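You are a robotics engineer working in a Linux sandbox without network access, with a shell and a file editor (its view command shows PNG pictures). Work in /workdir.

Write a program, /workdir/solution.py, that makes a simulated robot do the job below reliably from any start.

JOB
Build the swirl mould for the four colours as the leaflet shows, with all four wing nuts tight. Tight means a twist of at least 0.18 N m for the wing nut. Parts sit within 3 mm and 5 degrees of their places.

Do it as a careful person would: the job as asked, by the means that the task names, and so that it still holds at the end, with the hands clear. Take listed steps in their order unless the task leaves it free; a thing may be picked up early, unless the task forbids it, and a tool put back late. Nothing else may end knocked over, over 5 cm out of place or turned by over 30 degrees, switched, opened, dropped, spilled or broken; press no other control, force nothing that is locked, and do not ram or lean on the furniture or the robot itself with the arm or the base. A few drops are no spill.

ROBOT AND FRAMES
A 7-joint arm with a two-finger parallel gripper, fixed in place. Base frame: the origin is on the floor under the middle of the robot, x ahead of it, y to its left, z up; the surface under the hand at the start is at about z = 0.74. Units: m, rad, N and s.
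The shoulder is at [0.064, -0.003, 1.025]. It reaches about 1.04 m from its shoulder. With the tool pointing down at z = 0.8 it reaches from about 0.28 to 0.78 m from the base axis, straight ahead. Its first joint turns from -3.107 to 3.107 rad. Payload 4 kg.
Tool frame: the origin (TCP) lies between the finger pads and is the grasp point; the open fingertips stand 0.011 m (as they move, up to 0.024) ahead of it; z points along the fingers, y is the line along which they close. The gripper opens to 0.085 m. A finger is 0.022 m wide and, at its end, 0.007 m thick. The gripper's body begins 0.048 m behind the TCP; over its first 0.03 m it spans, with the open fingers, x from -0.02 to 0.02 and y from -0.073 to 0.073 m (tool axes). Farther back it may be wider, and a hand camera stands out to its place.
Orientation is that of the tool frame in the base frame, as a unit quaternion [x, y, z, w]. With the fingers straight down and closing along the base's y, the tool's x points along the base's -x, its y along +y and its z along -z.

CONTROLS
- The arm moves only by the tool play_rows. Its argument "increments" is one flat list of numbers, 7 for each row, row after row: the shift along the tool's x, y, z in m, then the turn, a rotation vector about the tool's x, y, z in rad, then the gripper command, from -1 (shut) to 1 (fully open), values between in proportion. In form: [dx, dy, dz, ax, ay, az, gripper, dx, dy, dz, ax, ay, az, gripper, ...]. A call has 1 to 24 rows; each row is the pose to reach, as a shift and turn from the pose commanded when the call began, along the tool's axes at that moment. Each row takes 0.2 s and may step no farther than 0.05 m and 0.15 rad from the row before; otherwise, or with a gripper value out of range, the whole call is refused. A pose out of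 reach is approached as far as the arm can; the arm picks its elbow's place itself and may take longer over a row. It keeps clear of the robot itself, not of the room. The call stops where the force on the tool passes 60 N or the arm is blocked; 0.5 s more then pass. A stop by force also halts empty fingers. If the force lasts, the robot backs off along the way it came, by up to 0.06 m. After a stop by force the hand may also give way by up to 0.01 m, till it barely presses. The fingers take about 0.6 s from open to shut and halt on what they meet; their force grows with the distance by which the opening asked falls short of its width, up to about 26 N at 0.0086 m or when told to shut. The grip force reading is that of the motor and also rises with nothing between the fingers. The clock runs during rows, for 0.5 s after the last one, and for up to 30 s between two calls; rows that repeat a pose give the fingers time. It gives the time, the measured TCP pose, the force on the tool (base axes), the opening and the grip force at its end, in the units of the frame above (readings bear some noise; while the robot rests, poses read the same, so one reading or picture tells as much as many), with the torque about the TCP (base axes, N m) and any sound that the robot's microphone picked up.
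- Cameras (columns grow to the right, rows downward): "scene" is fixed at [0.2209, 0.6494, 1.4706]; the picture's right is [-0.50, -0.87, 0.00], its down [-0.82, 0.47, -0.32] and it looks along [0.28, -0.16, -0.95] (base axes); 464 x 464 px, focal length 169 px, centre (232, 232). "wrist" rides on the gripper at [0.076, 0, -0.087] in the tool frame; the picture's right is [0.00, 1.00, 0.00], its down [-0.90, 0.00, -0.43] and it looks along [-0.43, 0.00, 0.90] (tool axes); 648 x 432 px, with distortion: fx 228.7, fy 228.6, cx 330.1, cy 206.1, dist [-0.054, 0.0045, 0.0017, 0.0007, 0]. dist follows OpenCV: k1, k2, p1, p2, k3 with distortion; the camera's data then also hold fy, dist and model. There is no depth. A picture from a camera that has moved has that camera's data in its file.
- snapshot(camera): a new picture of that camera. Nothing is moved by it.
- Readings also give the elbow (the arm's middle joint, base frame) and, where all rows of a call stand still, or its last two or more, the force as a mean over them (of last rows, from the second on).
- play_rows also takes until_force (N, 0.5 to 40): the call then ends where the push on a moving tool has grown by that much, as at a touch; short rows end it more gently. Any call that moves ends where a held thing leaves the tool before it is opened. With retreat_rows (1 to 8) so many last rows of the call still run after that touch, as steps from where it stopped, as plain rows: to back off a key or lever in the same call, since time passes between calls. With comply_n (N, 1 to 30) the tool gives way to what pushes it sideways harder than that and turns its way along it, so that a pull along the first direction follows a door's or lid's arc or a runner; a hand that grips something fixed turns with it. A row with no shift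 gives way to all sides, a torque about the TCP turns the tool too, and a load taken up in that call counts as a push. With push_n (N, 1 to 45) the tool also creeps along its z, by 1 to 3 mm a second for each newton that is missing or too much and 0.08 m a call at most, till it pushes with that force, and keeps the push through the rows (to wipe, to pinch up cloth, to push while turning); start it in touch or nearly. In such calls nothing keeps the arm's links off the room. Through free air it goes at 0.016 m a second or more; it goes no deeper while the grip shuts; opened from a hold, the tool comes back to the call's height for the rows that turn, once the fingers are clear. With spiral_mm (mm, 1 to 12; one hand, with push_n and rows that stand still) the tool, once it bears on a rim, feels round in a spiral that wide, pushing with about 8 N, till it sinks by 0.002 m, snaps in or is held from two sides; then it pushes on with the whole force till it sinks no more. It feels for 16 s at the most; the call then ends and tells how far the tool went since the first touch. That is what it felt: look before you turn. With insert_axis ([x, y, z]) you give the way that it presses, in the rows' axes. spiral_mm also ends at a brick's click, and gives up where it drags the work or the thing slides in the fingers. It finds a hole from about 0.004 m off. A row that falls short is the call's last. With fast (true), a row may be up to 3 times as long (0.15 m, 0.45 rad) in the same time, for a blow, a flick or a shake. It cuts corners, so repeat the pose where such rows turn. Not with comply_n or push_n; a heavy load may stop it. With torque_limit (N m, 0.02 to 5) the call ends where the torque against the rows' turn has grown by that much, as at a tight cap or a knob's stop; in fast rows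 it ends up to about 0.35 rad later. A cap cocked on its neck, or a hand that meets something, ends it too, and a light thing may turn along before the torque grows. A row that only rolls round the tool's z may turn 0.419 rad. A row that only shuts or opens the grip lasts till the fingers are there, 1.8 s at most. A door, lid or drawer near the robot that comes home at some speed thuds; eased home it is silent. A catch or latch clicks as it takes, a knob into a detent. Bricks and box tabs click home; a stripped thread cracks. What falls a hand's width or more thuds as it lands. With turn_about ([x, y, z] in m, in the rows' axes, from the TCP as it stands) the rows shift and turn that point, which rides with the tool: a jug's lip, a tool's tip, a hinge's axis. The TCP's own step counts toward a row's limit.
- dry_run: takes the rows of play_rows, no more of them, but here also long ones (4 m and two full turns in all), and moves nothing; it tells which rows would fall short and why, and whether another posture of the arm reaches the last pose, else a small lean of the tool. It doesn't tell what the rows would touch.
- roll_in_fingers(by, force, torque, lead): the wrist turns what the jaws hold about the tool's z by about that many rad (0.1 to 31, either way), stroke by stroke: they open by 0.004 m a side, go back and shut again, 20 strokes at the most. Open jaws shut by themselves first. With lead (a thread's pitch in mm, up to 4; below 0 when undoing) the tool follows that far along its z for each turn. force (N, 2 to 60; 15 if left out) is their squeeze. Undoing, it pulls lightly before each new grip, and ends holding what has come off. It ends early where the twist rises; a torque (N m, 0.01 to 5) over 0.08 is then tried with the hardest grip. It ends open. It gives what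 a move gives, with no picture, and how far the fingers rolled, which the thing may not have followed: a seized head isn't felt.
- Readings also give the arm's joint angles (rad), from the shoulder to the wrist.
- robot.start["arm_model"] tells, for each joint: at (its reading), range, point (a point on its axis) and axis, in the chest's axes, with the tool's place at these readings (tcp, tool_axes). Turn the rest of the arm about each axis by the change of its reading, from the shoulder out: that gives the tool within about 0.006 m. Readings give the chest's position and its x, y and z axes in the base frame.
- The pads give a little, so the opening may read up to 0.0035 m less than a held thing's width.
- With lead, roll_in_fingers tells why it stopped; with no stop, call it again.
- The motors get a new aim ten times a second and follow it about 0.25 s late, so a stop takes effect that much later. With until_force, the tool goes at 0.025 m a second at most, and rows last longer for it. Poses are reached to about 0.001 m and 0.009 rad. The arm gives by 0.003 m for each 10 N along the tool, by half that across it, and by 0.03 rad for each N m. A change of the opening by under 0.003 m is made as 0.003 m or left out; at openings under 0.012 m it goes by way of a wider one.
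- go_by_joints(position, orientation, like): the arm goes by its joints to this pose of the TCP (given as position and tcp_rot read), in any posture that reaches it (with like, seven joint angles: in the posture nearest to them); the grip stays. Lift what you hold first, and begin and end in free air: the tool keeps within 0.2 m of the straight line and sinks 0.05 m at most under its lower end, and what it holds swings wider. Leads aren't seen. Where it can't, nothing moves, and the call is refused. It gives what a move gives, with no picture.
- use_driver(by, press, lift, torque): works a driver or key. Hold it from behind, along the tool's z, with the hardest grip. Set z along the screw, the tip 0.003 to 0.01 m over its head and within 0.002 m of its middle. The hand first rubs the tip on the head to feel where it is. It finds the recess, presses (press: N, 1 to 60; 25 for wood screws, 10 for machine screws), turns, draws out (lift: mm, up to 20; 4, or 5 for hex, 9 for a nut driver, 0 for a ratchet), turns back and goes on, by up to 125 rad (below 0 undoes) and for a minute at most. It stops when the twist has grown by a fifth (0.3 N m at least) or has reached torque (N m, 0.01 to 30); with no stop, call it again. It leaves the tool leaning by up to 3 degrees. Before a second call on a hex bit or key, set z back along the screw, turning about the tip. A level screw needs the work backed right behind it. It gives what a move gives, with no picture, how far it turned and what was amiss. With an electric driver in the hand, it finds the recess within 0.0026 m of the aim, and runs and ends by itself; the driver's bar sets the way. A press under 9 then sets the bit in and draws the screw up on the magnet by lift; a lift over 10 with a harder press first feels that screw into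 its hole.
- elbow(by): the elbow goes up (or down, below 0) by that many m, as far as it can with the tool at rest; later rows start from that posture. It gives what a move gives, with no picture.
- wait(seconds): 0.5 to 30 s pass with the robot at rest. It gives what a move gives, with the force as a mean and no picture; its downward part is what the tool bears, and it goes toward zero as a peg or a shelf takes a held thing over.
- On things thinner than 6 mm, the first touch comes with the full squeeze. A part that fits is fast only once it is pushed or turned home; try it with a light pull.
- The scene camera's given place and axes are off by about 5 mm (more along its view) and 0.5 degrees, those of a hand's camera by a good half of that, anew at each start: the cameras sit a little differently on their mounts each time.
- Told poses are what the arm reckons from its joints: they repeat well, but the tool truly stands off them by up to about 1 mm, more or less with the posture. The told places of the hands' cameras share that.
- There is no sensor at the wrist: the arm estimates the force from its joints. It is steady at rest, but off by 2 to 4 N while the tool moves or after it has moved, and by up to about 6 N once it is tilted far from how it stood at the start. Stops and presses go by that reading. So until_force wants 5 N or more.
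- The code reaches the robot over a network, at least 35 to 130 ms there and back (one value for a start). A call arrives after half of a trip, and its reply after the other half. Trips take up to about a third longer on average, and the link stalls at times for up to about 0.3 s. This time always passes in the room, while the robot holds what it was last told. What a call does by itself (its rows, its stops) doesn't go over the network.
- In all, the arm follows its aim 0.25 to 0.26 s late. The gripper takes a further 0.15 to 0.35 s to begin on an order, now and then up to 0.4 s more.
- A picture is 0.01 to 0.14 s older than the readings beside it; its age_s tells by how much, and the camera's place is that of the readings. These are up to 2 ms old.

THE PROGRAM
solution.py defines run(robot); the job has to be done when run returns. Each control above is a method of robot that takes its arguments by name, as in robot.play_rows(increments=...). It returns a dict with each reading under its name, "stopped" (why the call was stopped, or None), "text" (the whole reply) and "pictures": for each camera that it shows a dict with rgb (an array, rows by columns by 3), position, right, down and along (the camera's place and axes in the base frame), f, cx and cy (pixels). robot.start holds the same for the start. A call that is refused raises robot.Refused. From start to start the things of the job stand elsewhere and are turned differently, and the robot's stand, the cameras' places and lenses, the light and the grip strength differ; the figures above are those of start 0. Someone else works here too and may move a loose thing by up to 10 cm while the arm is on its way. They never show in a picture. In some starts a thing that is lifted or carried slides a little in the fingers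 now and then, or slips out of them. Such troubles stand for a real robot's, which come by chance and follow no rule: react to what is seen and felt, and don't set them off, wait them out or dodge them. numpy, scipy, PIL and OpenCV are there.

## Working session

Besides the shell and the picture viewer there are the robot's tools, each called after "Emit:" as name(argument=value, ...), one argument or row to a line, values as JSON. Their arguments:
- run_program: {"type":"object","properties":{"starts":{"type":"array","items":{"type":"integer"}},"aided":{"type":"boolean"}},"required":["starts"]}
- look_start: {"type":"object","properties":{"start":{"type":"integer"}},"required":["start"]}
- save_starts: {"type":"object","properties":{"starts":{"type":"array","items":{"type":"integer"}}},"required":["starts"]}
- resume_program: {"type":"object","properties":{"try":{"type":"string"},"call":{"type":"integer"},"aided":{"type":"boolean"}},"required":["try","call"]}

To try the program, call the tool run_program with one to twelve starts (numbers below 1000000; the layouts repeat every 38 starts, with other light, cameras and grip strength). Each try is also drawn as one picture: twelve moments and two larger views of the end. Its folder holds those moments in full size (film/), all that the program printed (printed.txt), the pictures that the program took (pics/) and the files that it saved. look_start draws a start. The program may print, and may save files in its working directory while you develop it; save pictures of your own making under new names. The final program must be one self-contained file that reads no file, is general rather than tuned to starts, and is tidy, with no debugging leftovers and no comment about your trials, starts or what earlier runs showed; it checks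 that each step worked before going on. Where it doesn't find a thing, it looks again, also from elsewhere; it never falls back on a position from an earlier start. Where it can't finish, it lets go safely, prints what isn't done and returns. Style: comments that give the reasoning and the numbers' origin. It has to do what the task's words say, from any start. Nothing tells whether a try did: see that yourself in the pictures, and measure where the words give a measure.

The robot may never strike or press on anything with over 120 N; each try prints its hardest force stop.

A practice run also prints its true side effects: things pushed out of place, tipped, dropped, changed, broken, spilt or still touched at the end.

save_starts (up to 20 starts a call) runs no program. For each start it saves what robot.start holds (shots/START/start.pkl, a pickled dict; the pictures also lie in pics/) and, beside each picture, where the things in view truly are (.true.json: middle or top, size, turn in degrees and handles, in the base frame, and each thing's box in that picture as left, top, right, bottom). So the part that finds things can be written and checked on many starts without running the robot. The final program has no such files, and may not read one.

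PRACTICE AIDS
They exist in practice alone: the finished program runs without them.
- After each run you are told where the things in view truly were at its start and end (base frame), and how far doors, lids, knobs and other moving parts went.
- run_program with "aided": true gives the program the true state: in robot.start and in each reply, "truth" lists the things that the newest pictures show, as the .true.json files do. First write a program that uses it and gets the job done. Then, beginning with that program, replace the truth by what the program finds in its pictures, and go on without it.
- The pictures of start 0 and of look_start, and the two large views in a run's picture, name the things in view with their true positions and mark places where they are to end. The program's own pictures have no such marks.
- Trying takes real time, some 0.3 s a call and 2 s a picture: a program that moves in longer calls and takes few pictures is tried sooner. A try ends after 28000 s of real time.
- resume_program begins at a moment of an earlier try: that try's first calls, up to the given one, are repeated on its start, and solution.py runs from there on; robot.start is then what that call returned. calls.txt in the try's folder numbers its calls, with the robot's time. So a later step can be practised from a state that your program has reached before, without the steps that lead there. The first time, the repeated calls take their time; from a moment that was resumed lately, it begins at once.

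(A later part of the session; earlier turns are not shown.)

```bash
cd /workdir; cat src/45_find.py src/65_stock.py src/60_mould.py
```

```text
# ---------------------------------------------------------------------------
# Finding: colour tells roughly where a thing is, then its edges tell exactly.
# ---------------------------------------------------------------------------

# Colours count against the table's wood, which takes out the light and the camera's cast.
# Each is log(R/G) and log(G/B), how far the two may be off, and the range of log(G).
TINTS = {
    "wood": (0.0, 0.0, 0.16, -1.0, 0.4),
    "slate": (-0.33, -0.48, 0.09, -0.9, -0.08),
    "paper": (-0.17, -0.28, 0.11, -0.05, 1.0),
    "grey": (-0.22, -0.37, 0.09, -0.15, 0.3),
    "white": (-0.19, -0.32, 0.11, 0.15, 1.0),
    "steel": (-0.19, -0.32, 0.11, -0.35, 1.0),
    "black": (-0.19, -0.32, 0.13, -1.6, -0.45),
    "pink": (0.42, -0.55, 0.3, -1.6, 0.4),
    "teal": (-1.4, -0.36, 0.75, -1.6, 0.5),
    "brass": (0.08, 0.75, 0.55, -1.2, 0.8),
}
COLOURED = ("pink", "teal", "brass")  # these show on shaded sides as well; the others on lit tops only
LAYER = 6 * MM


def colours(picture):
    light = np.log(cv2.GaussianBlur(picture.rgb, (0, 0), 0.6) + 4)
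    return np.dstack([light[..., 0] - light[..., 1], light[..., 1] - light[..., 2], light[..., 1]])


def wood_colour(pictures):
    """The wood is by far the largest warm-coloured thing in view."""
    pixels = np.vstack([colours(picture)[::3, ::3].reshape(-1, 3) for picture in pictures])
    return np.median(pixels[np.all((pixels[:, :2] > (0.08, 0.15)) & (pixels[:, :2] < (0.6, 0.75)), axis=1)], axis=0)


def likeness(colour, tint):
    """How much each pixel looks like a tint, from 0 to 1. "bare" is wood or board, and "edge" is any contrast."""
    if tint == "something":
        return 1 - likeness(colour, "bare")
    if tint == "bare":
        return np.maximum(likeness(colour, "wood"), likeness(colour, "slate"))
    if tint == "edge":
        light = np.exp(colour[..., 2])
        slope = np.hypot(*np.gradient(light)) / (light + 0.25)
        return slope / (slope + 0.06)
    red, yellow, width, darkest, brightest = TINTS[tint]
    off = np.hypot(colour[..., 0] - red, colour[..., 1] - yellow) / width
    lit = np.minimum(colour[..., 2] - darkest, brightest - colour[..., 2]) / 0.15 + 0.5
    return np.clip(lit, 0, 1) / (1 + off**6)


def probes(shape, T):
    """What a shape should show from above, as (tint, points): its colour, its upper edges, and the ground beside it."""
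    points, normals = shape.faces.transpose(1, 0, 2)
    inner = carry(T, points[normals @ T[2, :3] > (-0.5 if shape.tint in COLOURED else 0.5)])
    points, _, one, other = (shape.edges[shape.radii == 0] @ T[:3, :3].T).transpose(1, 0, 2)
    points, out = points + T[:3, 3], (one + other) * (1, 1, 0)
    upper = points[np.maximum(one[:, 2], other[:, 2]) > 0.5]
    outer = (points + max(4, shape.step * 0.7) * MM * unit(out))[np.linalg.norm(out, axis=1) > 0.3]
    boxes = placed(shape.boxes, T)
    apart = (np.abs(np.einsum("nbk,bik->nbi", outer[:, None] - boxes[:, 3], boxes[:, :3])) - boxes[:, 4]).max(2).min(1)
    outer = outer[(apart > 2 * MM) & (outer[:, 2] > inner[:, 2].min() - 10 * MM)]
    ground = {"wood": "paper", "slate": "wood"}.get(shape.tint, "bare")
    random = np.random.default_rng(0)
    return [(tint, random.permutation(points)[:70]) for tint, points in ((shape.tint, inner), ("edge", upper), (ground, outer))]


class Survey:
    """Pictures of one area from several sides, less what known things cover in them."""

    def __init__(self, pictures, wood, area, half, cell):
        self.pictures, self.area, self.half, self.cell = pictures, area, np.array(half), cell
        self.colours = [(colours(picture) - own).astype(np.float32)
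                        for picture, own in zip(pictures, np.broadcast_to(wood, (len(pictures), 3)))]
        self.open = [np.pad(np.ones(np.subtract(picture.rgb.shape[:2], 4), np.float32), 2) for picture in pictures]
        self.images = {}
        for picture, mask in zip(pictures, self.open):
            self.blank(picture, mask, picture.hand[:-3])
        grid = np.stack(np.meshgrid(*(np.arange(-h, h, cell) for h in half), [0], indexing="ij"), -1)[:, :, 0]
        self.floor = carry(at_height(area, 0), grid)

    @staticmethod
    def blank(picture, mask, boxes):
        for ends in corners(boxes).reshape(-1, 8, 3):
            outline = cv2.convexHull(np.rint(picture.project((ends[:, None] + ends) / 2)).astype(np.int32).reshape(-1, 2))
            cv2.fillConvexPoly(mask, outline, 0)
            cv2.polylines(mask, [outline], True, 0, 3)

    def cover(self, boxes):
        self.images = {}
        for picture, mask in zip(self.pictures, self.open):
            self.blank(picture, mask, boxes)

    def share(self, tint, points):
        """In what share of the pictures a 2-D array of points shows a tint. Unseen points count as undecided."""
        if tint not in self.images:
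            self.images[tint] = [np.dstack([likeness(colour, tint) * mask, mask]) for colour, mask in zip(self.colours, self.open)]
        total = sum(sample(image, picture.project(points)) for picture, image in zip(self.pictures, self.images[tint]))
        return (total[..., 0] + 0.1) / (total[..., 1] + 0.3)

    def score(self, shape, T):
        return np.mean([self.share(tint, points[None]).mean() for tint, points in probes(shape, T)])

    def search(self, shape, lying, count):
        """The best places for a shape that lies so, over all shifts and turns on the table: (score, pose) pairs."""
        sets = probes(shape, lying)
        points = np.vstack([points for _, points in sets])
        weights = np.hstack([np.full(len(points), 1 / len(points) / len(sets), np.float32) for _, points in sets])
        keys = [(tint, round(z / LAYER)) for tint, points in sets for z in points[:, 2]]
        layers = sorted(set(keys))
        layer = np.array([layers.index(key) for key in keys])
        centre = points[np.argmin(np.linalg.norm(sets[0][1] - sets[0][1].mean(0), axis=1))] * (1, 1, 0)
        size = np.linalg.norm((points - centre)[:, :2], axis=1).max()
        rim = int(size / self.cell) + 2
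        volume = np.pad([self.share(tint, self.floor + points[layer == i, 2].mean() * UP) for i, (tint, _) in enumerate(layers)],
                        ((0, 0), (rim, rim), (rim, rim)))
        stride = max(1, round(shape.step * 0.6 * MM / self.cell))
        cells = np.argwhere(volume[np.unique(layer[:len(sets[0][1])])].max(0)[::stride, ::stride] > 0.4) * stride
        yaws = np.linspace(0, 2 * np.pi, max(24, int(6 * size / stride / self.cell)), endpoint=False)
        scores = np.zeros((len(cells), len(yaws)))
        for i, yaw in enumerate(yaws):
            steps = np.rint(carry(turn_z(yaw), points - centre)[:, :2] / self.cell).astype(int)
            offsets = (layer * volume.shape[1] + steps[:, 0]) * volume.shape[2] + steps[:, 1]
            scores[:, i] = volume.take((cells @ (volume.shape[2], 1))[:, None] + offsets) @ weights
        found = []
        while len(found) < count and scores.max(initial=0) > 0.05:
            best, i = np.unravel_index(scores.argmax(), scores.shape)
            spot = at_height(self.area, 0) @ shift(*((cells[best] - rim) * self.cell - self.half))
            found.append((scores[best, i], spot @ turn_z(yaws[i]) @ pose(-centre) @ lying))
            scores[np.linalg.norm(cells - cells[best], axis=1) * self.cell < 0.02] = 0
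        return found


def lowest(shape, T):
    return carry(T, shape.edges[:, 0])[:, 2].min()


def resting(shape, T, height=TABLE):
    """T raised or lowered till the shape's lowest point is at this height."""
    return moved(T, (height - lowest(shape, T)) * UP)


def middle(shape, T):
    return carry(T, (corners(shape.boxes).min(0) + corners(shape.boxes).max(0)) / 2)


def about_middle(shape, T, turn):
    """T turned about the shape's middle by a rotation vector in the outer frame."""
    return pose(middle(shape, T), turn) @ pose(-middle(shape, T)) @ T


def farthest(shape, A, B):
    """How far a shape's corners lie apart at most between two poses."""
    points = corners(shape.boxes)
    return np.linalg.norm(carry(A, points) - carry(B, points), axis=1).max()


def settled(shape, T):
    """Most things rest on the table, on a board or on its rails, which are 8 mm apart in height, and lie flat."""
    axis = T[:3, np.argmax(np.abs(T[2, :3]))]
    for option in (about_middle(shape, T, np.cross(axis * np.sign(axis[2]), UP)), T):
        level = max(0, round((lowest(shape, option) - TABLE) / (BOARD_TOP * MM)))
        option = resting(shape, option, TABLE + level * BOARD_TOP * MM)
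        if farthest(shape, T, option) < 3.5 * MM and gap(T, option)[1] < 6 * DEG:
            return option
    return T


def spread(side, up, tilt, turn):
    """How far a pose may be off, from mm and degrees."""
    return np.array([side * MM, side * MM, up * MM, tilt * DEG, tilt * DEG, turn * DEG])


def lying(shape, *turns):
    """Poses of a shape, turned about its length by so many degrees, halfway between table and board."""
    return [resting(shape, turn_x(turn * DEG), TABLE + BOARD_TOP * MM / 2) for turn in turns]


# How many there are of each thing, how they may lie, and how far off their colour may put them.
# Large things come first, as they hide small ones.
Kind = namedtuple("Kind", "count poses spread")
KINDS = {
    LEAFLET: Kind(1, [shift(z=TABLE + 3 * MM) @ turn_x(55 * DEG)], spread(8, 1, 0.5, 2)),
    BASE: Kind(1, [shift(z=TABLE)], spread(4, 0.3, 0.05, 1.5)),
    WALL: Kind(2, lying(WALL, 0, 90, -90), spread(4, 4, 1, 1.5)),
    DIVIDER: Kind(3, lying(DIVIDER, 0, 90, -90), spread(4, 4, 1, 1.5)),
    END: Kind(2, lying(END, 0, 90, -90), spread(4, 4, 1.5, 4)),
    PIN: Kind(2, lying(PIN, 0, 90), spread(3, 4, 2, 3)),
    COMB: Kind(1, lying(COMB, 0, 90, 180), spread(4, 4, 2, 3)),
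    BAR: Kind(2, [shift(z=TABLE + 0.016)] + lying(BAR, 0), spread(4, 4, 1.5, 3)),
    NUT: Kind(4, lying(NUT, 0, 90, 118), spread(3, 4, 8, 10)),
}
BOARDS = Kind(2, [shift(z=TABLE)], spread(5, 0.3, 0.05, 2))
Sighting = namedtuple("Sighting", "merit pose")
CONVINCING = 0.98  # colour score plus edge support: real things come to 1.0 or more, chance matches to 0.95 or less


def sighting(survey, shape, T, others, play):
    """The better fit of a shape near T, this way round or the other."""
    fits = [fit(shape, about_middle(shape, T, turn * UP), survey.pictures, others, play) for turn in (0, np.pi)]
    return max((Sighting(one.support + survey.score(shape, one.pose), one.pose) for one in fits), key=lambda seen: seen.merit)


def right_way_round(shape, T, pictures, others):
    """Only their grooves tell the two sides of a wall or an end apart. Grooves out of sight count as undecided."""
    def shown(T):
        one = fit(shape.grooves, T, pictures, others, spread(0.3, 0.3, 0.1, 0.1), search=0)
        return (one.support * one.count + 3) / (one.count + 10)

    return max((T, T @ turn_z(np.pi)), key=shown) if shape.grooves else T


def find(survey, shape, kind, others, hints=()):
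    """Poses of up to kind.count things of one shape, the clearest first. Hints are places where one was seen before."""
    def new(T):
        return all(clearance(placed(shape.boxes, T), placed(shape.boxes, old)) > -MM for old in found)

    guesses = [guess for T in kind.poses for guess in survey.search(shape, T, 6 * kind.count)]
    guesses = [T for _, T in sorted(guesses, key=lambda guess: -guess[0])]
    sightings = [sighting(survey, shape, T, others, kind.spread) for T in hints]
    found = []
    # One thing gives rise to many guesses, so they are tried a few at a time, and weeded after each find.
    for _ in range(kind.count + 1):
        sightings += [sighting(survey, shape, T, others, kind.spread) for T in guesses[:4]]
        best = max((seen for seen in sightings if new(seen.pose)), key=lambda seen: seen.merit, default=None)
        found += [best.pose] if best and best.merit > CONVINCING else []
        guesses = [T for T in guesses[4:] if new(T)]
        if len(found) == kind.count:
            break
    return found


# ---------------------------------------------------------------------------
# Taking stock: from a round of pictures to the things on the table.
# ---------------------------------------------------------------------------

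SEEN = 0.5  # share of its edges that a thing shows when it is where the fit has it


def find_table(pictures, wood):
    """The pose of the table's top, with x pointing away from the robot."""
    survey = Survey(pictures, wood, shift(*SHOULDER[:2], TABLE), (1.4, 1.4), 0.012)
    guesses = survey.search(TABLE_TOP, shift(z=TABLE), 1)
    if not guesses:
        raise Trouble("the table is not in sight")
    T = fit(TABLE_TOP, guesses[0][1], pictures, NO_BOXES, spread(15, 0.5, 0.05, 1.5)).pose
    return T if (T[:3, 3] - SHOULDER) @ T[:3, 0] > 0 else T @ turn_z(np.pi)


def table_survey(world, pictures, wood):
    return Survey(pictures, wood, world.table, TABLE_HALF - 5 * MM, 3 * MM)


def joined(things, T):
    """Several things as one shape with its origin at T."""
    whole = Shape("mould", "something", 6)
    for thing in things:
        local = inv(T) @ thing.pose
        edges, faces = thing.shape.edges @ local[:3, :3].T, thing.shape.faces @ local[:3, :3].T
        edges[:, 0] += local[:3, 3]
        faces[:, 0] += local[:3, 3]
        whole.edges, whole.faces = np.vstack([whole.edges, edges]), np.vstack([whole.faces, faces])
        whole.radii = np.append(whole.radii, thing.shape.radii)
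        whole.boxes = whole.cores = np.vstack([whole.cores, placed(thing.shape.cores, local)])
    return whole


def find_mould(survey, world):
    """Finds the base, or the mould as far as it is built."""
    built = world.built()
    shape = joined(built, world.base.pose) if len(built) > 1 else BASE
    found = find(survey, shape, KINDS[BASE], world.boxes(*built), [thing.pose for thing in world.all_of(BASE)])
    if not found:
        raise Trouble("the mould is not in sight")
    if not built:
        world.things.append(Thing(BASE, found[0], np.eye(4)))
    world.move_mould(min(found[0], found[0] @ turn_z(np.pi), key=lambda T: gap(T, world.base.pose)[1]))


def find_board(survey, world, shape, parts, hints):
    """The boards look alike, either way round. The parts in its holders, on the +x half, tell which is which."""
    def evidence(T):
        places = [carry(inv(T), thing.pose[:3, 3]) for thing in world.loose(*parts)]
        return (sum(0 < x < BOARD_HALF[0] and abs(y) < BOARD_HALF[1] for x, y, _ in places)
                + sum(farthest(shape, T, hint) < 0.03 for hint in hints))

    slabs = find(survey, shape, BOARDS, world.boxes(), hints)
    if slabs:
        world.things.append(Thing(shape, max((T @ turn_z(turn) for T in slabs for turn in (0, np.pi)), key=evidence)))
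        survey.cover(world.things[-1].boxes)


def take_stock(world, pictures, wood, held):
    """Finds everything anew. Only what is built in or in the hand is remembered."""
    survey = table_survey(world, pictures, wood)
    before = {shape: [thing.pose for thing in world.loose(shape)] for shape in (*KINDS, WALL_BOARD, DIVIDER_BOARD)}
    world.things = world.built()
    for shape, kind in KINDS.items():
        missing = kind.count - len(world.built(shape)) - (held is not None and held.shape is shape)
        if shape is BASE:
            find_mould(survey, world)
            survey.cover(world.boxes())
        elif missing:
            world.things += [Thing(shape, T) for T in find(survey, shape, kind._replace(count=missing), world.boxes(), before[shape])]
            survey.cover(world.boxes(*world.built()))
    for shape, parts in ((DIVIDER_BOARD, [DIVIDER]), (WALL_BOARD, [END, PIN])):
        find_board(survey, world, shape, parts, before[shape])
    # Now that it is known what hides what, each fit is worth doing again.
    for thing in world.loose(*SEATS):
        again = fit(thing.shape, thing.pose, pictures, world.boxes(thing), KINDS[thing.shape].spread, search=0)
        thing.pose = settled(thing.shape, again.pose)
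    # What is left over is the cloth, or a part that wasn't recognised. The boards' rims are too thin to count.
    survey.cover(world.boxes(*world.all_of(WALL_BOARD, DIVIDER_BOARD)))
    odd = survey.share("something", survey.floor + (TABLE + 5 * MM) * UP) > 0.65
    spots = survey.floor[cv2.erode(odd.astype(np.uint8), np.ones((3, 3))) > 0]
    spots = np.unique(np.rint(spots / 0.02), axis=0) * 0.02 + TABLE * UP
    world.clutter = np.vstack([NO_BOXES] + [placed(box((-12, 12), (-12, 12), (0, 30)), pose(spot)) for spot in spots])
    world.things += [held] if held else []


def fit_seated(world, thing, pictures):
    """Fits a part within the play of its seat. A nut on its stud may stand at any turn and height."""
    seat, others = world.base.pose @ thing.seat, world.boxes(thing)
    if thing.shape is not NUT:
        return fit(thing.shape, nearest_like(thing.shape, seat, thing.pose), pictures, others, spread(0.7, 0.05, 0.05, 0.4), search=4)
    return max((fit(NUT, seat @ pose(z * MM * UP, spin * DEG * UP), pictures, others, spread(0.5, 2, 1, 10), search=5)
                for z in (0, 3, 6) for spin in range(0, 180, 20)), key=lambda one: one.support)


def find_again(world, thing, pictures, wood):
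    """Finds one loose part in close pictures, whichever way it lies."""
    shape, others = thing.shape, world.boxes(thing)
    reach = np.ptp(corners(shape.boxes), axis=0).max() / 2 + 0.025
    survey = Survey(pictures, wood, pose(middle(shape, thing.pose)), (reach, reach), shape.step / 2 * MM)
    survey.cover(world.boxes(thing, *world.all_of(WALL_BOARD, DIVIDER_BOARD)))
    found = find(survey, shape, KINDS[shape]._replace(count=1), others, [thing.pose])
    if not found or any(clearance(placed(shape.boxes, found[0]), other.boxes) < -2 * MM
                        for other in world.loose(shape) if other is not thing):
        raise Trouble(f"the {shape.name} is not where it was")
    T = settled(shape, fit(shape, found[0], pictures, others, KINDS[shape].spread, search=3).pose)
    thing.pose = right_way_round(shape, T, pictures, others)


# ---------------------------------------------------------------------------
# The mould: where each part belongs, in the base's frame.
# ---------------------------------------------------------------------------

RIM = PLATE + WALL_HEIGHT  # the top of walls, ends and dividers
PIN_FOOT = 8


def seat_at(x, y, z, yaw):
    return pose(np.array([x, y, z]) * MM, (0, 0, yaw * DEG))


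# The leaflet's steps. The +y side of walls and ends, with the grooves, looks inwards. The outer
# dividers have their tabs at one end and the middle one at the other.
SEATS = {
    WALL: [seat_at(0, -ROW_Y, PLATE, 0), seat_at(0, ROW_Y, PLATE, 180)],
    PIN: [seat_at(0, y, PIN_FOOT, 0) for y in (-ROW_Y, ROW_Y)],
    END: [seat_at(END_X, 0, PLATE, 90), seat_at(-END_X, 0, PLATE, -90)],
    DIVIDER: [seat_at(0, -PITCH, PLATE, 0), seat_at(0, 0, PLATE, 180), seat_at(0, PITCH, PLATE, 0)],
    COMB: [seat_at(0, 0, RIM - 17, 90)],
    BAR: [seat_at(x, 0, RIM, 90) for x in (-STUD_X, STUD_X)],
    NUT: [seat_at(x, y, RIM + 8, 0) for x, y in STUDS],
}
# How far above its seat a part first meets what it has to slide over or into.
ENTRY = {WALL: (STUD_TOP - PLATE) * MM, PIN: (RIM - PIN_FOOT) * MM, END: WALL_HEIGHT * MM, DIVIDER: WALL_HEIGHT * MM,
         COMB: (PIN_FOOT + 100 - RIM) * MM, BAR: (STUD_TOP - RIM) * MM, NUT: (STUD_TOP - RIM - 8) * MM}
THREAD = 6 * MM  # a nut slides on till it is this far above the bar
HOVER = 7 * MM  # above the entry, while the part is lined up
# The parts that guide another one in, and how far from its middle they do so.
GUIDES = {PIN: (WALL, 0), END: (WALL, 46 * MM), DIVIDER: (END, 108 * MM), COMB: (PIN, ROW_Y * MM)}
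SCREW_REACH = 0.683  # a nut is turned with the tool straight down, which reaches 0.69 m at that height


def open_seats(world, shape):
    return [seat for seat in SEATS[shape] if not any(thing.seat is seat for thing in world.built())]


def lined_up(world, shape, seat):
    """A seat in the robot's frame, shifted and turned by the play that its guides have taken up."""
    T = world.base.pose @ seat
    if shape not in GUIDES:
        return T
    kind, half = GUIDES[shape]
    offsets = []
    for side in (-1, 1):
        point = carry(T, (side * half, 0, RIM * MM - seat[2, 3]))
        guide = min(world.built(kind), key=lambda thing: np.linalg.norm(thing.pose[:2, 3] - point[:2]))
        drawn = nearest_like(kind, world.base.pose @ guide.seat, guide.pose)
        offsets.append((carry(guide.pose @ inv(drawn), point) - point) @ T[:3, :3])
    (x0, y0, _), (x1, y1, _) = offsets
    return T @ shift((x0 + x1) / 2, (y0 + y1) / 2) @ turn_z((y1 - y0) / (2 * half) if half else 0)


def due(world):
    """The kind of part that the leaflet asks for next, or None."""
    return next((shape for shape in SEATS if open_seats(world, shape)), None)


def best_fitting(world, thing, holds, seat):
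    """The cheapest move of a part into a seat, or None."""
    shape = thing.shape
    goals = [world.base.pose @ seat @ turn_z(spin * DEG) for spin in (range(0, 180, 20) if shape is NUT else [0])]
    return best_move(shape, holds, goals, ENTRY[shape] + HOVER, world.obstacles(thing))


def pairing(world, shape):
    """Loose parts matched with open seats so that the last one too can be put in; the easiest pair first."""
    things, seats = world.loose(shape), open_seats(world, shape)
    costs = np.full((len(things), len(seats)), 99.0)
    for i, thing in enumerate(things):
        holds = holds_for(shape, thing.pose, world.obstacles(thing))
        for j, seat in enumerate(seats):
            move = best_fitting(world, thing, holds, seat)
            costs[i, j] = move.cost if move else costs[i, j]
    return [(things[i], seats[j]) for i, j in sorted(zip(*linear_sum_assignment(costs)), key=lambda pair: costs[pair])]


def site(path):
    """The room that the base sweeps on a path, and that the finished mould takes at its end."""
    return np.vstack([placed(BASE.boxes[:1], T) for T in path] + [placed(box((-145, 145), (-66, 66), (0, 120)), path[-1])])


def crowded(world, thing):
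    """Whether a small part lies in the mould's way, or so near that its walls would keep the hand from it."""
    def ease(*more):
        holds = holds_for(thing.shape, thing.pose, np.vstack([world.obstacles(thing), *more]))
        return min((hold.grasp.cost + hold.take.cost for hold in holds), default=np.inf)

    room = clearance(thing.boxes, world.keep_out, 0.1)
    return room < (CROWDED if abs(thing.pose[2, 2]) < 0.7 else 0.01) or room < 0.1 and ease(world.keep_out) > ease() + 0.6


def stud_reach(T):
    return np.hypot(*(carry(T, [(x * MM, y * MM, 0) for x, y in STUDS]) - SHOULDER)[:, :2].T).max()


def haul_path(world, movable):
    """Poses of the base for a short slide that brings all studs within reach, past all but the movable things."""
    start = world.base.pose
    if stud_reach(start) <= SCREW_REACH:
        return [start]
    boxes = world.boxes(*world.built(), *movable)
    least = min(4 * MM, clearance(placed(BASE.boxes, start), boxes) - 0.5 * MM)
    along, aside = (world.table[:3, axis] for axis in (0, 1))

    def slid(pull, side, turn):
        return moved(start @ turn_z(turn), side * aside - pull * along)

    def free(T):
        plate = placed(BASE.boxes, T)
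        return clearance(plate, boxes, 0.01) > least and world.ground(corners(plate[:1]), 0.001) == TABLE

    options = itertools.product(np.arange(0, 0.25, 0.01), np.arange(-20, 21) * 4 * MM, np.arange(-30, 31) * 2 * DEG)
    for pull, side, turn in sorted(options, key=lambda option: np.hypot(np.hypot(*option[:2]), 0.1 * option[2])):
        goal = slid(pull, side, turn)
        if stud_reach(goal) < SCREW_REACH - 0.012 and free(goal):
            for via in (slid(share * pull, side, turn) for share in (1, 0.5, 0)):
                path = rows_along([start, via, goal], 0.01)
                if all(free(T) for T in path):
                    return path
    raise Trouble("there is no room to bring the mould within reach")
```

```bash
cd /workdir; cat src/50_plan.py
```

```text
# ---------------------------------------------------------------------------
# Planning: what stands where, how a part can be held, and the ways between.
# ---------------------------------------------------------------------------


class Thing:
    def __init__(self, shape, T, seat=None):
        self.shape, self.pose = shape, T
        self.seat = seat  # its place in the base's frame, once it is built in
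        self.tight = shape is not NUT
        self.cleared = False  # whether it has been looked to that it is out of the mould's way

    @property
    def boxes(self):
        return placed(self.shape.boxes, self.pose)


ROBOT = np.vstack([box((-100, -15), (125, 210), (700, 1600)), box((-10, 130), (-70, 70), (700, 1100))])  # mast, column
TABLE_HALF, BOARD_HALF = TABLE_TOP.boxes[0, 4, :2], WALL_BOARD.boxes[0, 4, :2]


class World:
    def __init__(self, table):
        self.table = table
        self.things = []
        self.clutter = NO_BOXES  # places that aren't bare, though nothing known stands there
        self.keep_out = NO_BOXES  # no part is set down here

    @property
    def room(self):
        """The table's plane, its ends and back as walls (the room's walls and a cupboard stand there), and the robot."""
        x, y = TABLE_HALF / MM
        around = np.vstack([box((-x - 300, x), (-y, y), (-100, 0)), box((x, x + 200), (-y, y), (0, 900)),
                            box((-x - 300, x), (y, y + 200), (0, 900)), box((-x, x), (-y - 200, -y), (0, 900))])
        return np.vstack([placed(around, self.table), ROBOT])

    def all_of(self, *shapes):
        return [thing for thing in self.things if not shapes or thing.shape in shapes]

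    def loose(self, *shapes):
        return [thing for thing in self.all_of(*shapes) if thing.seat is None]

    def built(self, *shapes):
        return [thing for thing in self.all_of(*shapes) if thing.seat is not None]

    @property
    def base(self):
        return self.all_of(BASE)[0]

    def move_mould(self, T):
        change = T @ inv(self.base.pose)
        for thing in self.built():
            thing.pose = change @ thing.pose

    def boxes(self, *without):
        return np.vstack([NO_BOXES] + [thing.boxes for thing in self.things if thing not in without])

    def in_the_way(self, thing):
        """What a part that is set down has to keep clear of: all but the boards' own slabs."""
        boards = self.all_of(WALL_BOARD, DIVIDER_BOARD)
        return np.vstack([self.boxes(thing, *boards), self.keep_out, self.clutter] + [board.boxes[1:] for board in boards])

    def obstacles(self, *without):
        """Heights are known better than places, so these are sunk by 2 mm: MARGIN then leaves 1 mm overhead."""
        return placed(np.vstack([self.room, self.boxes(*without)]), shift(z=-2 * MM))

    def ground(self, points, margin):
        """The height of the one flat top, table or board, that lies under all these points, or None."""
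        def depth(T, half):
            return (half - np.abs(carry(inv(T), points)[:, :2])).min(1)

        for board in self.all_of(WALL_BOARD, DIVIDER_BOARD):
            inside = depth(board.pose, BOARD_HALF)
            if inside.max() > -margin:
                return TABLE + BOARD_TOP * MM if inside.min() > margin else None
        return TABLE if depth(self.table, TABLE_HALF).min() > margin else None


MARGIN = 3 * MM
STAND_OFF = 0.06  # the hand looks from this far back before it takes hold
PULL_OUT = 0.035  # more than the deepest holder, 25 mm
CROWDED = 0.04  # nearer to the mould than this, the hand can't lean enough to stand a lying part up
OVERHEAD = TABLE + 0.135  # nothing but the leaflet stands higher than the mould's 114 mm

Grasp = namedtuple("Grasp", "pose width cost")
ACROSS = {"x": turn_z(np.pi / 2), "y": np.eye(4), "z": turn_x(np.pi / 2)}


def grasps(shape, axis, width, contact, bites, cost=0.0, leans=range(-70, 71, 10), aside=(0,), spare=3, skews=(0,)):
    """Holds across one of the part's axes, or so many degrees askew of it.

    The pads' tips pass the contact point by a bite, and it lies aside of their middle (both in mm). A hold has
    to keep some mm of both pads on the part to spare, for what the arm may be off; a short bite costs.
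    """
    half, tip = width / 2, fingertip(width * MM) / MM
    sure = [box((spare - 11, 11 - spare), (side * half - 1, side * half + 1), (tip - 34, tip - spare)) for side in (-1, 1)]
    found = []
    for skew, lean, bite, off, flip in itertools.product(skews, leans, bites, aside, (0, np.pi)):
        T = (pose(np.array(contact) * MM, skew * DEG * UP) @ ACROSS[axis] @ turn_y(np.pi - lean * DEG)
             @ shift(off * MM, 0, (bite - tip) * MM) @ turn_z(flip))
        if max(clearance(placed(pad, T), shape.boxes) for pad in sure) < 0 < clearance(placed(hand((width + 1) * MM), T), shape.boxes):
            found.append(Grasp(T, width * MM, cost + 0.7 * (bites[0] - bite) / (bites[0] - bites[-1] + 2) + abs(off) / 50))
    return found


def half_turn(axis, height):
    return shift(z=height * MM) @ pose(turn=np.pi * np.eye(3)["xyz".index(axis)]) @ shift(z=-height * MM)


AROUND = range(-180, 180, 10)
SIDEWAYS = [side * lean for side in (-1, 1) for lean in range(40, 111, 10)]
# The first hold of each part is the usual one. The others serve where it lies on its side or far off.
GRASPS = {
    WALL: [grasp for x in (0, -20, 20) for grasp in grasps(WALL, "y", 20, (x, 0, 55), (16,), abs(x) / 50)]
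    + grasps(WALL, "z", 70, (0, 0, 35), (7, 4, 1, -3, -7), 1, AROUND),
    PIN: grasps(PIN, "y", 10, (0, 0, 95), (5, 2)) + grasps(PIN, "y", 10, (0, 0, 85), (3, 0), 0.5),
    END: grasps(END, "y", 12, (0, 0, 57), (12,)) + grasps(END, "y", 12, (-33, 0, 57), (10,), 0.5)
    + grasps(END, "y", 12, (33, 0, 57), (10,), 0.5) + grasps(END, "z", 70, (0, 0, 35), (4, 0, -2, -4), 1, AROUND),
    # Held by the tab's edges, a divider shows the camera its face. Lying flat, it offers no more than its 3 mm.
    DIVIDER: grasps(DIVIDER, "x", 38, (TAB_X, 0, 83), (9, 6, 3), 0, range(-110, 111, 10))
    + grasps(DIVIDER, "x", 38, (TAB_X, 0, 83), (0.3,), 1.5, SIDEWAYS, (-11, 0, 11), spare=0),
    COMB: grasps(COMB, "y", 22, (0, 0, 22), (3.5, 1, -2), 0, AROUND)
    + [grasp for x in (-32, 32) for grasp in grasps(COMB, "y", 22, (x, 0, 22), (3.5,), 0.5)]
    + [grasp for x in (-55, 55) for grasp in grasps(COMB, "z", 11, (x, 0, 22.5), (6, 2, -2), 1, AROUND)]
    + grasps(COMB, "z", 28, (0, 0, 14), (6,), 1, AROUND),
    BAR: [grasp for x in (0, -17, 17, -34, 34)
          for grasp in grasps(BAR, "y", 30, (x, 0, 4), (2.5, 0.5, -1.5), abs(x) / 60)],
    # A lying nut's barrel may roll on by 11 degrees, which lowers one wing.
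    NUT: grasps(NUT, "x", 34.6, (0, 0, 15), (6, 4.5, 3), 0, AROUND, (0, -6, 6))
    + grasps(NUT, "x", 34.6, (0, 0, 15), (6, 4.5), 0.2, SIDEWAYS, (0, -6, 6), skews=(-11, 11))
    + grasps(NUT, "z", 20.8, (0, 0, 10.4), (5, 2), 1, AROUND)
    + [grasp for y in (-4, 4) for grasp in grasps(NUT, "z", 10.3, (0, y, 5.15), (1.4, 0.4), 1, AROUND, (0, -5, 5))],
}
# Turns that leave a part looking the same.
SAME = {
    WALL: [np.eye(4), half_turn("y", 35)],
    PIN: [turn_z(angle * DEG) @ flip for angle in range(0, 360, 15) for flip in (np.eye(4), half_turn("y", 50))],
    END: [np.eye(4), half_turn("y", 35)],
    DIVIDER: [np.eye(4)],
    COMB: [np.eye(4), turn_z(np.pi)],
    BAR: [np.eye(4)] + [half_turn(axis, 4) for axis in "xyz"],
    NUT: [np.eye(4), turn_z(np.pi)],
}
# Tilts, in degrees about its length, from which a part let go on the table falls upright.
# Comb and nut would tip the other way at some 35 degrees. A divider can't stand by itself.
TILTS = {COMB: (0, -16, 16, -22, 22, -27, 27), NUT: (0, -10, 10, -18, 18), DIVIDER: ()}
# Where one move can't stand a part up, it rests so in between. A flat wall or end can only be taken
# by its edges, one of which it has to stand on; stood on its short side, it can be taken by its faces.
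RESTS = {WALL: [turn_y(np.pi / 2), turn_x(np.pi / 2)], END: [turn_y(np.pi / 2), turn_x(np.pi / 2)],
         PIN: [turn_x(np.pi / 2)], COMB: [turn_x(np.pi / 2), turn_x(np.pi)], NUT: [turn_x(np.pi / 2)],
         DIVIDER: [turn_x(np.pi / 2), turn_x(-np.pi / 2)], BAR: []}


def strain(T):
    """How awkward a pose is for the arm: infinite out of reach, and growing near the joints' stops."""
    angles = joints(T)
    if angles is None:
        return np.inf
    nearness = 1 - np.minimum(angles - JOINT_LOW, JOINT_HIGH - angles) / (0.2, 0.2, 1, 0.3, 0.5, 0.3, 0.8)
    return (np.maximum(nearness, 0) ** 2).sum()


SIGHT = unit(np.array([-0.076, 0, 0.087 + 0.015]))  # from the hand camera to the fingertips, in the tool frame


def effort(tool, rise):
    """Cost of a tool pose that is reached along the fingers and left straight up, or the other way round."""
    cost = strain(tool) if tool[2, 2] < 0.05 else np.inf
    if cost < np.inf:
        cost = max(cost, strain(tool @ shift(z=-STAND_OFF)), strain(moved(tool, rise * UP)))
    slant = math.acos(-tool[2, :3] @ SIGHT)  # a picture from the side tells little of how far off a thing is
    return cost + 2 * (1 + tool[2, 2]) + max(0, slant - 55 * DEG)


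def opening_for(tool, width, rise, obstacles):
    """The widest useful opening with which the hand fits in at this pose, or None."""
    def free(opening, poses):
        boxes = hand(opening)
        return all(clearance(placed(boxes, T), obstacles, 2 * MARGIN) >= MARGIN for T in poses)

    if free(width, [moved(tool, far * UP) for far in spaced(0, rise, 0.03)]):
        for spare in (22 * MM, 14 * MM, 8 * MM):
            if free(min(width + spare, WIDEST), [tool @ shift(z=-far) for far in spaced(0, STAND_OFF, 0.02)]):
                return min(width + spare, WIDEST)
    return None


Stop = namedtuple("Stop", "cost part opening")  # the part's pose where the hand takes or leaves it
Hold = namedtuple("Hold", "grasp take")
Move = namedtuple("Move", "cost grasp take leave")


def look_alikes(shape, poses):
    return (np.array(poses)[:, None] @ np.array(SAME[shape])).reshape(-1, 4, 4)


def best_stop(poses, grasp, rise, obstacles):
    """The cheapest of a part's poses that the hand can serve with this grasp, or None."""
    tools = poses @ grasp.pose
    heights = (tools[:, 2, :3] @ hand_corners(grasp.width).T).min(1) + tools[:, 2, 3]
    options = [(effort(tools[i], rise) + 4 * (1 - np.abs(poses[i, 2, :3]).max()), i) for i in np.nonzero(heights > TABLE)[0]]
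    for cost, i in sorted(options):
        opening = opening_for(tools[i], grasp.width, rise, obstacles) if cost < np.inf else None
        if opening:
            return Stop(cost + 30 * (grasp.width + 22 * MM - opening), poses[i], opening)
    return None


def holds_for(shape, T, obstacles):
    """All grasps with which a part can be taken from this pose; if there are none, those that just graze something."""
    poses = look_alikes(shape, [T])
    for graze in (0, MARGIN):
        slim = obstacles.copy()
        slim[:, 4] -= np.minimum(graze * (np.abs(slim[:, :3, 2]) < 0.5), slim[:, 4])
        holds = [Hold(grasp, best_stop(poses, grasp, PULL_OUT, slim)) for grasp in GRASPS[shape]]
        holds = [Hold(grasp, take._replace(cost=take.cost + graze / MM)) for grasp, take in holds if take]
        if holds:
            break
    return holds


def best_move(shape, holds, goals, rise, obstacles):
    """The cheapest way to bring a part to one of the goals with one of these holds, or None."""
    if not goals:
        return None
    goals = look_alikes(shape, goals)
    bounds = [grasp.cost + take.cost + 2 + 2 * (goals[:, 2, :3] @ grasp.pose[:3, 2]).min() for grasp, take in holds]
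    best = None
    for i in np.argsort(bounds):
        if best and bounds[i] >= best.cost:
            break
        grasp, take = holds[i]
        leave = best_stop(goals, grasp, rise, obstacles)
        if leave and (not best or grasp.cost + take.cost + leave.cost < best.cost):
            best = Move(grasp.cost + take.cost + leave.cost, grasp, take, leave)
    return best


def free_spots(world, thing, count=10):
    """Places on the table or on a board, within easy reach and with most room around them."""
    boxes = world.in_the_way(thing)
    probe = box((-1, 1), (-1, 1), (0, 60))
    rated = []
    for radius in np.arange(0.34, 0.68, 0.02):
        for azimuth in heading(world.table[:3, 0]) + np.arange(-1.5, 1.5, 0.02 / radius):
            spot = from_polar(azimuth, radius, TABLE, 0)[:3, 3]
            if world.ground(spot[None], 0.035):
                rated.append((abs(radius - 0.54) / 5 - clearance(placed(probe, pose(spot)), boxes, 0.08), spot))
    spots = []
    for _, spot in sorted(rated, key=lambda option: option[0]):
        if len(spots) < count and all(np.linalg.norm(spot - other) > 0.07 for other in spots):
            spots.append(spot)
    return spots


def set_down_poses(world, thing, spot, turn):
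    """A part's poses on a spot, turned so and then all the way round, where it keeps clear of other things."""
    boxes, poses = world.in_the_way(thing), []
    for yaw in range(0, 360, 15):
        T = turn_z(yaw * DEG) @ turn
        T = moved(T, spot - middle(thing.shape, T))
        height = world.ground(corners(placed(thing.shape.boxes, T)), 0.01)
        if height:
            T = resting(thing.shape, T, height)
            own = placed(thing.shape.boxes, T)
            if clearance(own, boxes) > 0.012 and clearance(own, world.keep_out[-1:], 0.1) > CROWDED:
                poses.append(T)
    return poses


def best_set_down(world, thing, holds, spots):
    """A move to a free spot that stands the part up or, failing that, rests it so that the next move can stand or fit it."""
    shape, obstacles = thing.shape, np.vstack([world.obstacles(thing), world.keep_out[-1:]])
    standing = [[T for tilt in TILTS.get(shape, (0,)) for T in set_down_poses(world, thing, spot, turn_x(tilt * DEG))]
                for spot in spots]
    for goals in standing:
        move = best_move(shape, holds, goals, PULL_OUT, obstacles)
        if move:
            return move
    for rest, (spot, goals) in itertools.product(RESTS[shape], zip(spots, standing)):
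        poses = set_down_poses(world, thing, spot, rest)
        while move := best_move(shape, holds, poses, PULL_OUT, obstacles):
            then = holds_for(shape, move.leave.part, obstacles)
            if best_move(shape, then, goals, PULL_OUT, obstacles) or any(best_fitting(world, thing, then, seat) for seat in open_seats(world, shape)):
                return move
            poses = [T for T in poses if gap(nearest_like(shape, T, move.leave.part), move.leave.part)[1] > 20 * DEG]
    return None


def nearest_like(shape, T, other):
    """The look-alike of the pose T that is nearest to the other."""
    return min(look_alikes(shape, [T]), key=lambda like: gap(like, other)[1])


def climb(T, height, radius):
    """Poses from T up to a height, drawn in towards the robot where the reach ends, and at last to the radius."""
    polar = to_polar(T)
    poses = [T]
    for polar[2] in spaced(polar[2], max(height, polar[2]), 0.02)[1:]:
        while joints(from_polar(*polar)) is None and polar[1] > 0.4:
            polar[1] -= 0.005
        poses.append(from_polar(*polar))
    polar[1] = min(polar[1], radius)
    return poses + [from_polar(*polar)]


def route(start, goal, load, obstacles):
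    """Rows up, across and down that keep the load (boxes in the tool frame) clear, or None."""
    def room(T):
        return clearance(placed(load, T), obstacles, 0.02)

    def level(T):
        return T[2, 3] + OVERHEAD - corners(placed(load, T))[:, 2].min()

    def fine(poses, least):
        angles = [joints(T, SLACK) for T in poses[1:]]
        return (all(a is not None for a in angles) and np.abs(np.diff(angles, axis=0)).max(initial=0) < 0.7
                and all(room(T) > least for T in poses))

    # Beside something tall, the hand may have to draw back along its fingers first, or to go round it.
    bulges = np.random.default_rng(0).normal(size=(12, 7)) * (0.1, 0.15, 0, 0.2, 0.3, 0.3, 0.3)
    for bulge, back, extra, radius in itertools.product([0, *bulges], (0, 2), (0, 0.04, 0.09, 0.16), (1, 0.58, 0.46)):
        up, down = ([T @ shift(z=-0.03 * i) for i in range(back)] + climb(T @ shift(z=-0.03 * back), level(T) + extra, radius)
                    for T in (start, goal))
        if fine(up, min(room(start), 0.012) - 2 * MM) and fine(down, min(room(goal), 0.012) - 2 * MM):
            across = [at_height(T, max(T[2, 3], level(T))) for T in arc(up[-1], down[-1], bulge)]
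            if fine(across, min(room(up[-1]), room(down[-1])) - 5 * MM):
                # The arm lags and would cut the corners, so it gets a row to catch up at each.
                return rows_along(up) + [up[-1]] + rows_along(across) + [down[-1]] + rows_along(down[::-1])
    return None
```

```bash
cd /workdir; cat src/70_hands.py
```

```text
# ---------------------------------------------------------------------------
# Handling: look, take, carry, slide home, screw down.
# ---------------------------------------------------------------------------

TOUCH = 7  # N; the force reading is off by up to 4 N on the move
CREEP = 8 * MM  # rows this short end gently at a touch
HUB, PAST_WINGS = 14.6 * MM, 46 * MM  # openings: on a nut's barrel, and clear of its wings at any turn
TWIST = 0.45  # N m; 0.18 is asked for, and the reading's noise is about 0.07
WOBBLE = {DIVIDER: 0.8, NUT: 5}  # degrees; the pads don't square up what they hold by edges 3 mm wide
ROLL_STEP = 0.2  # faster rolls make the arm swing its elbow


class Hands:
    def __init__(self, robot):
        self.robot = robot
        self.arm = Arm(robot)
        self.mount = inv(self.arm.tcp) @ camera_place(robot.start["pictures"]["wrist"])
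        self.world = None
        self.held = self.grasp = None
        self.grip = self.taken = None  # the held thing's pose in the tool frame: as last seen, and as taken
        self.retried = False  # whether the held part has had its second chance
        self.release = WIDEST  # the opening that there is room for where the hand last went in
        self.among_things = False  # whether the fingers may be round something
        self.doubt = None  # a shape and a seat, while it isn't known whether the part went in

    def look(self):
        data = self.robot.snapshot(camera="wrist")["pictures"]["wrist"]
        if self.held:
            self.held.pose = self.arm.tcp @ self.grip
        return Picture(data, self.arm.tcp, self.arm.opening, self.mount)

    def load(self, opening):
        """Boxes of the hand and of what it holds, in the tool frame."""
        return np.vstack([placed(self.held.shape.boxes, self.grip), hand(self.grasp.width)]) if self.held else hand(opening)

    def follow(self, rows, jaws=None):
        """A move through free air, which has to arrive."""
        stopped = self.arm.play(rows, jaws)
        if stopped or np.any(np.greater(gap(self.arm.tcp, rows[-1]), (4 * MM, 2 * DEG))):
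            self.arm.aim = self.arm.aim if stopped else self.arm.tcp
            raise Trouble(f"the arm did not get where it should ({stopped or 'it fell short'})")
        self.arm.sync()

    def go(self, target, jaws=None, step=ROW_SHIFT):
        self.follow(rows_along([self.arm.aim, target], step), jaws)

    def travel(self, goal, jaws=None):
        rows = route(self.arm.aim, goal, self.load(max(self.arm.jaws, jaws or 0)), self.world.obstacles(self.held))
        if not rows:
            raise Trouble("there is no clear way")
        self.follow(rows, jaws)
        if abs(self.arm.reply["joint angles"][2]) > 0.35:  # rolling swings the elbow out, but plans have it straight up
            self.arm.call(self.robot.elbow, by=0.2)

    def locate(self, thing, picture):
        """One picture tells little of depth, so the thing keeps its height and tilt."""
        found = fit(thing.shape, thing.pose, [picture], self.world.boxes(thing), spread(2, 0.2, 0.2, 2), search=8)
        if found.support < SEEN:
            raise Trouble(f"the {thing.shape.name} is not where it was")
        thing.pose = found.pose

    def holding(self):
        return -2.2 * MM < self.arm.opening - self.grasp.width < 2.2 * MM

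    def locate_held(self, picture):
        """A held part sits as it was taken, unless the picture agrees better with its having slid or swung."""
        shape, others, tool = self.held.shape, self.world.boxes(self.held), picture.tool
        # It can move only in the plane of the pads, and its weight draws it down.
        frame = tool @ shift(z=fingertip(picture.opening) - 8 * MM) @ turn_y(np.arctan2(-tool[2, 0], -tool[2, 2]))
        wobble = WOBBLE.get(shape, 0.4) * DEG

        def attempt(side, down, turn, search, swing=0):
            start = frame @ turn_y(swing * DEG) @ inv(frame) @ tool @ self.taken
            play = [side * MM, 0.3 * MM, down * MM, wobble, wobble + turn * DEG, wobble]
            return fit(shape, start, [picture], others, play, frame, search)

        found, slid = attempt(0.6, 0.6, 0, 4), attempt(1.2, 4, 1.6, 14)
        if slid.support < SEEN:
            swung = max((attempt(2, 4, 3, 14, swing) for swing in range(-90, 91, 6)), key=lambda one: one.support * (one.count > 30))
            slid = swung if swung.support > SEEN + 0.1 else slid
        if slid.support > found.support + 0.06:
            found, self.taken = slid, inv(tool) @ slid.pose
        if found.support < SEEN or not self.holding():
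            raise Trouble(f"the {shape.name} has moved in the fingers")
        self.held.pose, self.grip = found.pose, inv(tool) @ found.pose

    def locate_mould(self, pictures, parts=()):
        """Fits the mould as a whole, which may have been nudged, then each of these parts within its play."""
        world = self.world
        built = world.built()
        whole, others = joined(built, world.base.pose), world.boxes(*built)
        T = pose((*world.base.pose[:2, 3], TABLE), heading(world.base.pose[:3, 0]) * UP)
        found = fit(whole, T, pictures, others, spread(2, 0.4, 0.05, 1))
        nudged = fit(whole, T, pictures, others, spread(7, 0.4, 0.05, 3), search=24)
        found = nudged if nudged.support > found.support + 0.03 else found
        if found.support < SEEN:
            raise Trouble("the mould is not where it was")
        world.move_mould(found.pose)
        for thing in parts:
            found = fit_seated(world, thing, pictures)
            if found.support > SEEN and found.count > 15:
                thing.pose = found.pose

    def confirm(self, thing, pictures):
        """Sees to it that a part is in its seat. If it doesn't show there, it no longer counts as built in."""
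        self.locate_mould(pictures, self.world.built(WALL, PIN, END))
        found = fit_seated(self.world, thing, pictures)
        if found.support < SEEN:
            self.world.things.remove(thing)
            self.doubt = thing.shape, thing.seat
            raise Trouble(f"the {thing.shape.name} does not show in its seat")
        thing.pose = found.pose

    def reach_in(self, tool, what):
        self.among_things = True
        self.go(tool @ shift(z=-0.035))
        if self.arm.go(tool, step=CREEP, until_force=TOUCH) and gap(self.arm.tcp, tool)[0] > 2.5 * MM:
            raise Trouble(f"the fingers met something on their way to the {what.name}")

    def take(self, thing, move):
        thing.pose, self.grasp, self.release = move.take.part, move.grasp, move.take.opening
        self.travel(thing.pose @ move.grasp.pose @ shift(z=-STAND_OFF), self.release)
        self.locate(thing, self.look())
        tool = thing.pose @ move.grasp.pose
        self.reach_in(tool, thing.shape)
        above = carry(tool, hand_corners(move.grasp.width))[:, 2].min() - (self.world.ground(tool[None, :3, 3], 0) or TABLE)
        if above < 2.5 * MM:
            # The hand's height is uncertain by much of so low a hold, so the nearly shut fingers feel for the ground.
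            self.arm.set_jaws(move.grasp.width + 7 * MM)
            advance = fingertip(move.grasp.width) - fingertip(self.arm.opening)
            self.arm.go(moved(tool, -(above + advance + 4 * MM) * UP), step=CREEP / 2, until_force=TOUCH)
            self.arm.go(moved(self.arm.tcp, advance * -tool[2, 2] * UP))
        self.arm.set_jaws(0)
        if not self.holding():
            raise Trouble(f"the fingers missed the {thing.shape.name}")
        # The pads square the part up; along them it stays where the arm found it.
        off = inv(self.arm.tcp) @ tool
        self.held, self.retried = thing, False
        self.grip = self.taken = pose(off[:3, 3] * (1, 0, 1), rotvec(off) * (0, 1, 0)) @ inv(move.grasp.pose)

    def lift(self, height):
        self.go(moved(self.arm.aim, height * UP), step=0.015)

    def let_go(self, opening):
        if self.held:
            self.held.pose, self.held = self.arm.tcp @ self.grip, None
        self.release = opening
        self.arm.set_jaws(opening)
        self.go(self.arm.aim @ shift(z=-STAND_OFF), step=0.02)
        self.among_things = False

    def sink(self, height, pushes=1):
        """Lowers the held part's origin to a height, pushing on past so many touches. Returns how far it stays above."""
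        for _ in range(pushes):
            above = (self.arm.tcp @ self.grip)[2, 3] - height
            self.arm.go(moved(self.arm.aim, -(above + 1.5 * MM) * UP), step=CREEP, until_force=TOUCH)
            if not self.holding():
                raise Trouble(f"the {self.held.shape.name} slipped out of the fingers")
            above = (self.arm.tcp @ self.grip)[2, 3] - height
            if above < 2 * MM:
                break
        return above

    def set_down(self, leave):
        thing = self.held
        self.travel(moved(leave.part, PULL_OUT * UP) @ inv(self.grip))
        self.locate_held(self.look())
        self.go(moved(leave.part, 0.01 * UP) @ inv(self.grip))
        if self.sink(leave.part[2, 3]) > 4 * MM:
            raise Trouble(f"something lies where the {thing.shape.name} was to be set down")
        self.let_go(leave.opening)
        if thing.pose[2, 2] > 0.85:  # it has tipped upright
            ground = lowest(thing.shape, leave.part)
            thing.pose = resting(thing.shape, pose(thing.pose[:3, 3], heading(thing.pose[:3, 0]) * UP), ground)

    def line_up(self, seat, same, nudge):
        """Brings the held part over its seat. Both show in the same picture, so the camera's errors cancel."""
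        shape = self.held.shape
        guides = self.world.built(GUIDES[shape][0]) if shape in GUIDES else []
        for _ in range(4):
            picture = self.look()
            self.locate_held(picture)
            self.locate_mould([picture], guides)
            home = moved(lined_up(self.world, shape, seat), nudge)
            target = moved(home, (ENTRY[shape] + HOVER) * UP) @ same
            far, angle = gap(self.held.pose, target)
            if angle > 0.5 * DEG:
                self.go(target @ inv(self.grip))
                continue
            # The arm aims in steps of half a degree. What is left of the turn is evened out about the part's foot.
            foot = inv(same)[:3, 3]
            offset = carry(target, foot) - carry(self.held.pose, foot)
            if np.hypot(*offset[:2]) > 0.5 * MM or offset[2] < -3 * MM:
                self.go(moved(self.arm.aim, self.arm.tcp[:3, 3] + offset - self.arm.aim[:3, 3]))
            if far < 3 * MM:
                break
        return home @ same

    def slide_in(self, seat, leave):
        """Lines the held part up and lowers it into its seat. Where it catches, it tries a little aside."""
        shape = self.held.shape
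        same = inv(self.world.base.pose @ seat) @ leave.part
        depth = ENTRY[shape] - (THREAD if shape is NUT else 0)
        self.doubt = shape, seat
        self.travel(moved(leave.part, (ENTRY[shape] + HOVER + 0.015) * UP) @ inv(self.grip))
        for x, y in [(0, 0), (0, 0), (1, 0), (-1, 0), (0, 1), (0, -1)]:
            home = self.line_up(seat, same, self.world.base.pose[:3, :3] @ (x, y, 0) * 0.9 * MM)
            entry = home[2, 3] + ENTRY[shape]
            # A long part that catches at one end turns in the fingers without any force to speak of, so each stage is looked at.
            if all(self.sink(entry - stage, pushes) < min(stage / 2, 6 * MM) and self.steady() for stage, pushes in ((7 * MM, 1), (depth, 3))):
                return
            self.lift(entry + HOVER - (self.arm.tcp @ self.grip)[2, 3])
        raise Trouble(f"the {shape.name} does not go in")

    def steady(self):
        before = self.grip
        self.locate_held(self.look())
        return farthest(self.held.shape, before, self.grip) < 3 * MM

    def roll_to(self, T, roll, deeper=0.0, **options):
        """Rolls the tool, which stands at T but for its roll. Returns why it stopped early, or None."""
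        start = to_polar(self.arm.aim)[3]
        shares = spaced(0, 1, ROLL_STEP / max(abs(roll - start), ROLL_STEP))[1:]
        azimuth, radius, height = to_polar(T)[:3]
        return self.arm.play([from_polar(azimuth, radius, height - share * deeper, start + share * (roll - start))
                              for share in shares], **options)

    def screw_down(self, nut):
        """Turns a nut in half turns, till it has twice in a row resisted with the twist asked.

        The jaws shut on the barrel, so that the wings lie between the pads and can't slip past them.
        Clockwise is towards a smaller roll.
        """
        self.release = PAST_WINGS
        centre = self.world.base.pose @ nut.seat
        azimuth, radius = to_polar(centre)[:2]
        self.travel(from_polar(azimuth, radius, centre[2, 3] + 0.09, self.stroke_start(heading(nut.pose[:3, 0]) - azimuth)), PAST_WINGS)
        self.confirm(nut, [self.look()])
        azimuth, radius = to_polar(nut.pose)[:2]
        tool = from_polar(azimuth, radius, centre[2, 3] + 3.5 * MM + fingertip(HUB), self.stroke_start(heading(nut.pose[:3, 0]) - azimuth))
        self.roll_to(self.arm.aim, to_polar(tool)[3])
        self.reach_in(tool, NUT)
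        turned, stops = 0.0, 0
        while stops < 2:
            self.arm.set_jaws(0)
            if abs(self.arm.opening - HUB) > 3 * MM or turned > 9 * 2 * np.pi:
                raise Trouble("the nut does not turn down")
            start = to_polar(self.arm.tcp)[3]
            stopped = self.roll_to(tool, -np.pi / 2, 0.8 * MM, torque_limit=TWIST)
            if stopped and "torque" not in stopped:
                raise Trouble(f"turning the nut ended early ({stopped})")
            end = to_polar(self.arm.tcp)[3]
            turned += start - end
            # The wings lag by up to 30 degrees before they meet the pads, and the arm gives about as much again.
            stops = 0 if not stopped else stops + 1 if start - end < 90 * DEG else 1
            self.arm.aim = self.arm.tcp if stopped else self.arm.aim
            self.arm.set_jaws(PAST_WINGS)
            if stops < 2:
                self.roll_to(tool, self.stroke_start(end + (25 * DEG if stopped else 0)))
        self.let_go(PAST_WINGS)
        self.confirm(nut, [self.look()])
        if nut.pose[2, 3] > centre[2, 3] + 2.5 * MM:
            raise Trouble("the nut has jammed above the bar")
        nut.tight = True

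    @staticmethod
    def stroke_start(roll):
        """The roll, or the one half a turn on, that leaves at least 70 degrees to turn."""
        return (roll + 20 * DEG) % np.pi - 20 * DEG
```

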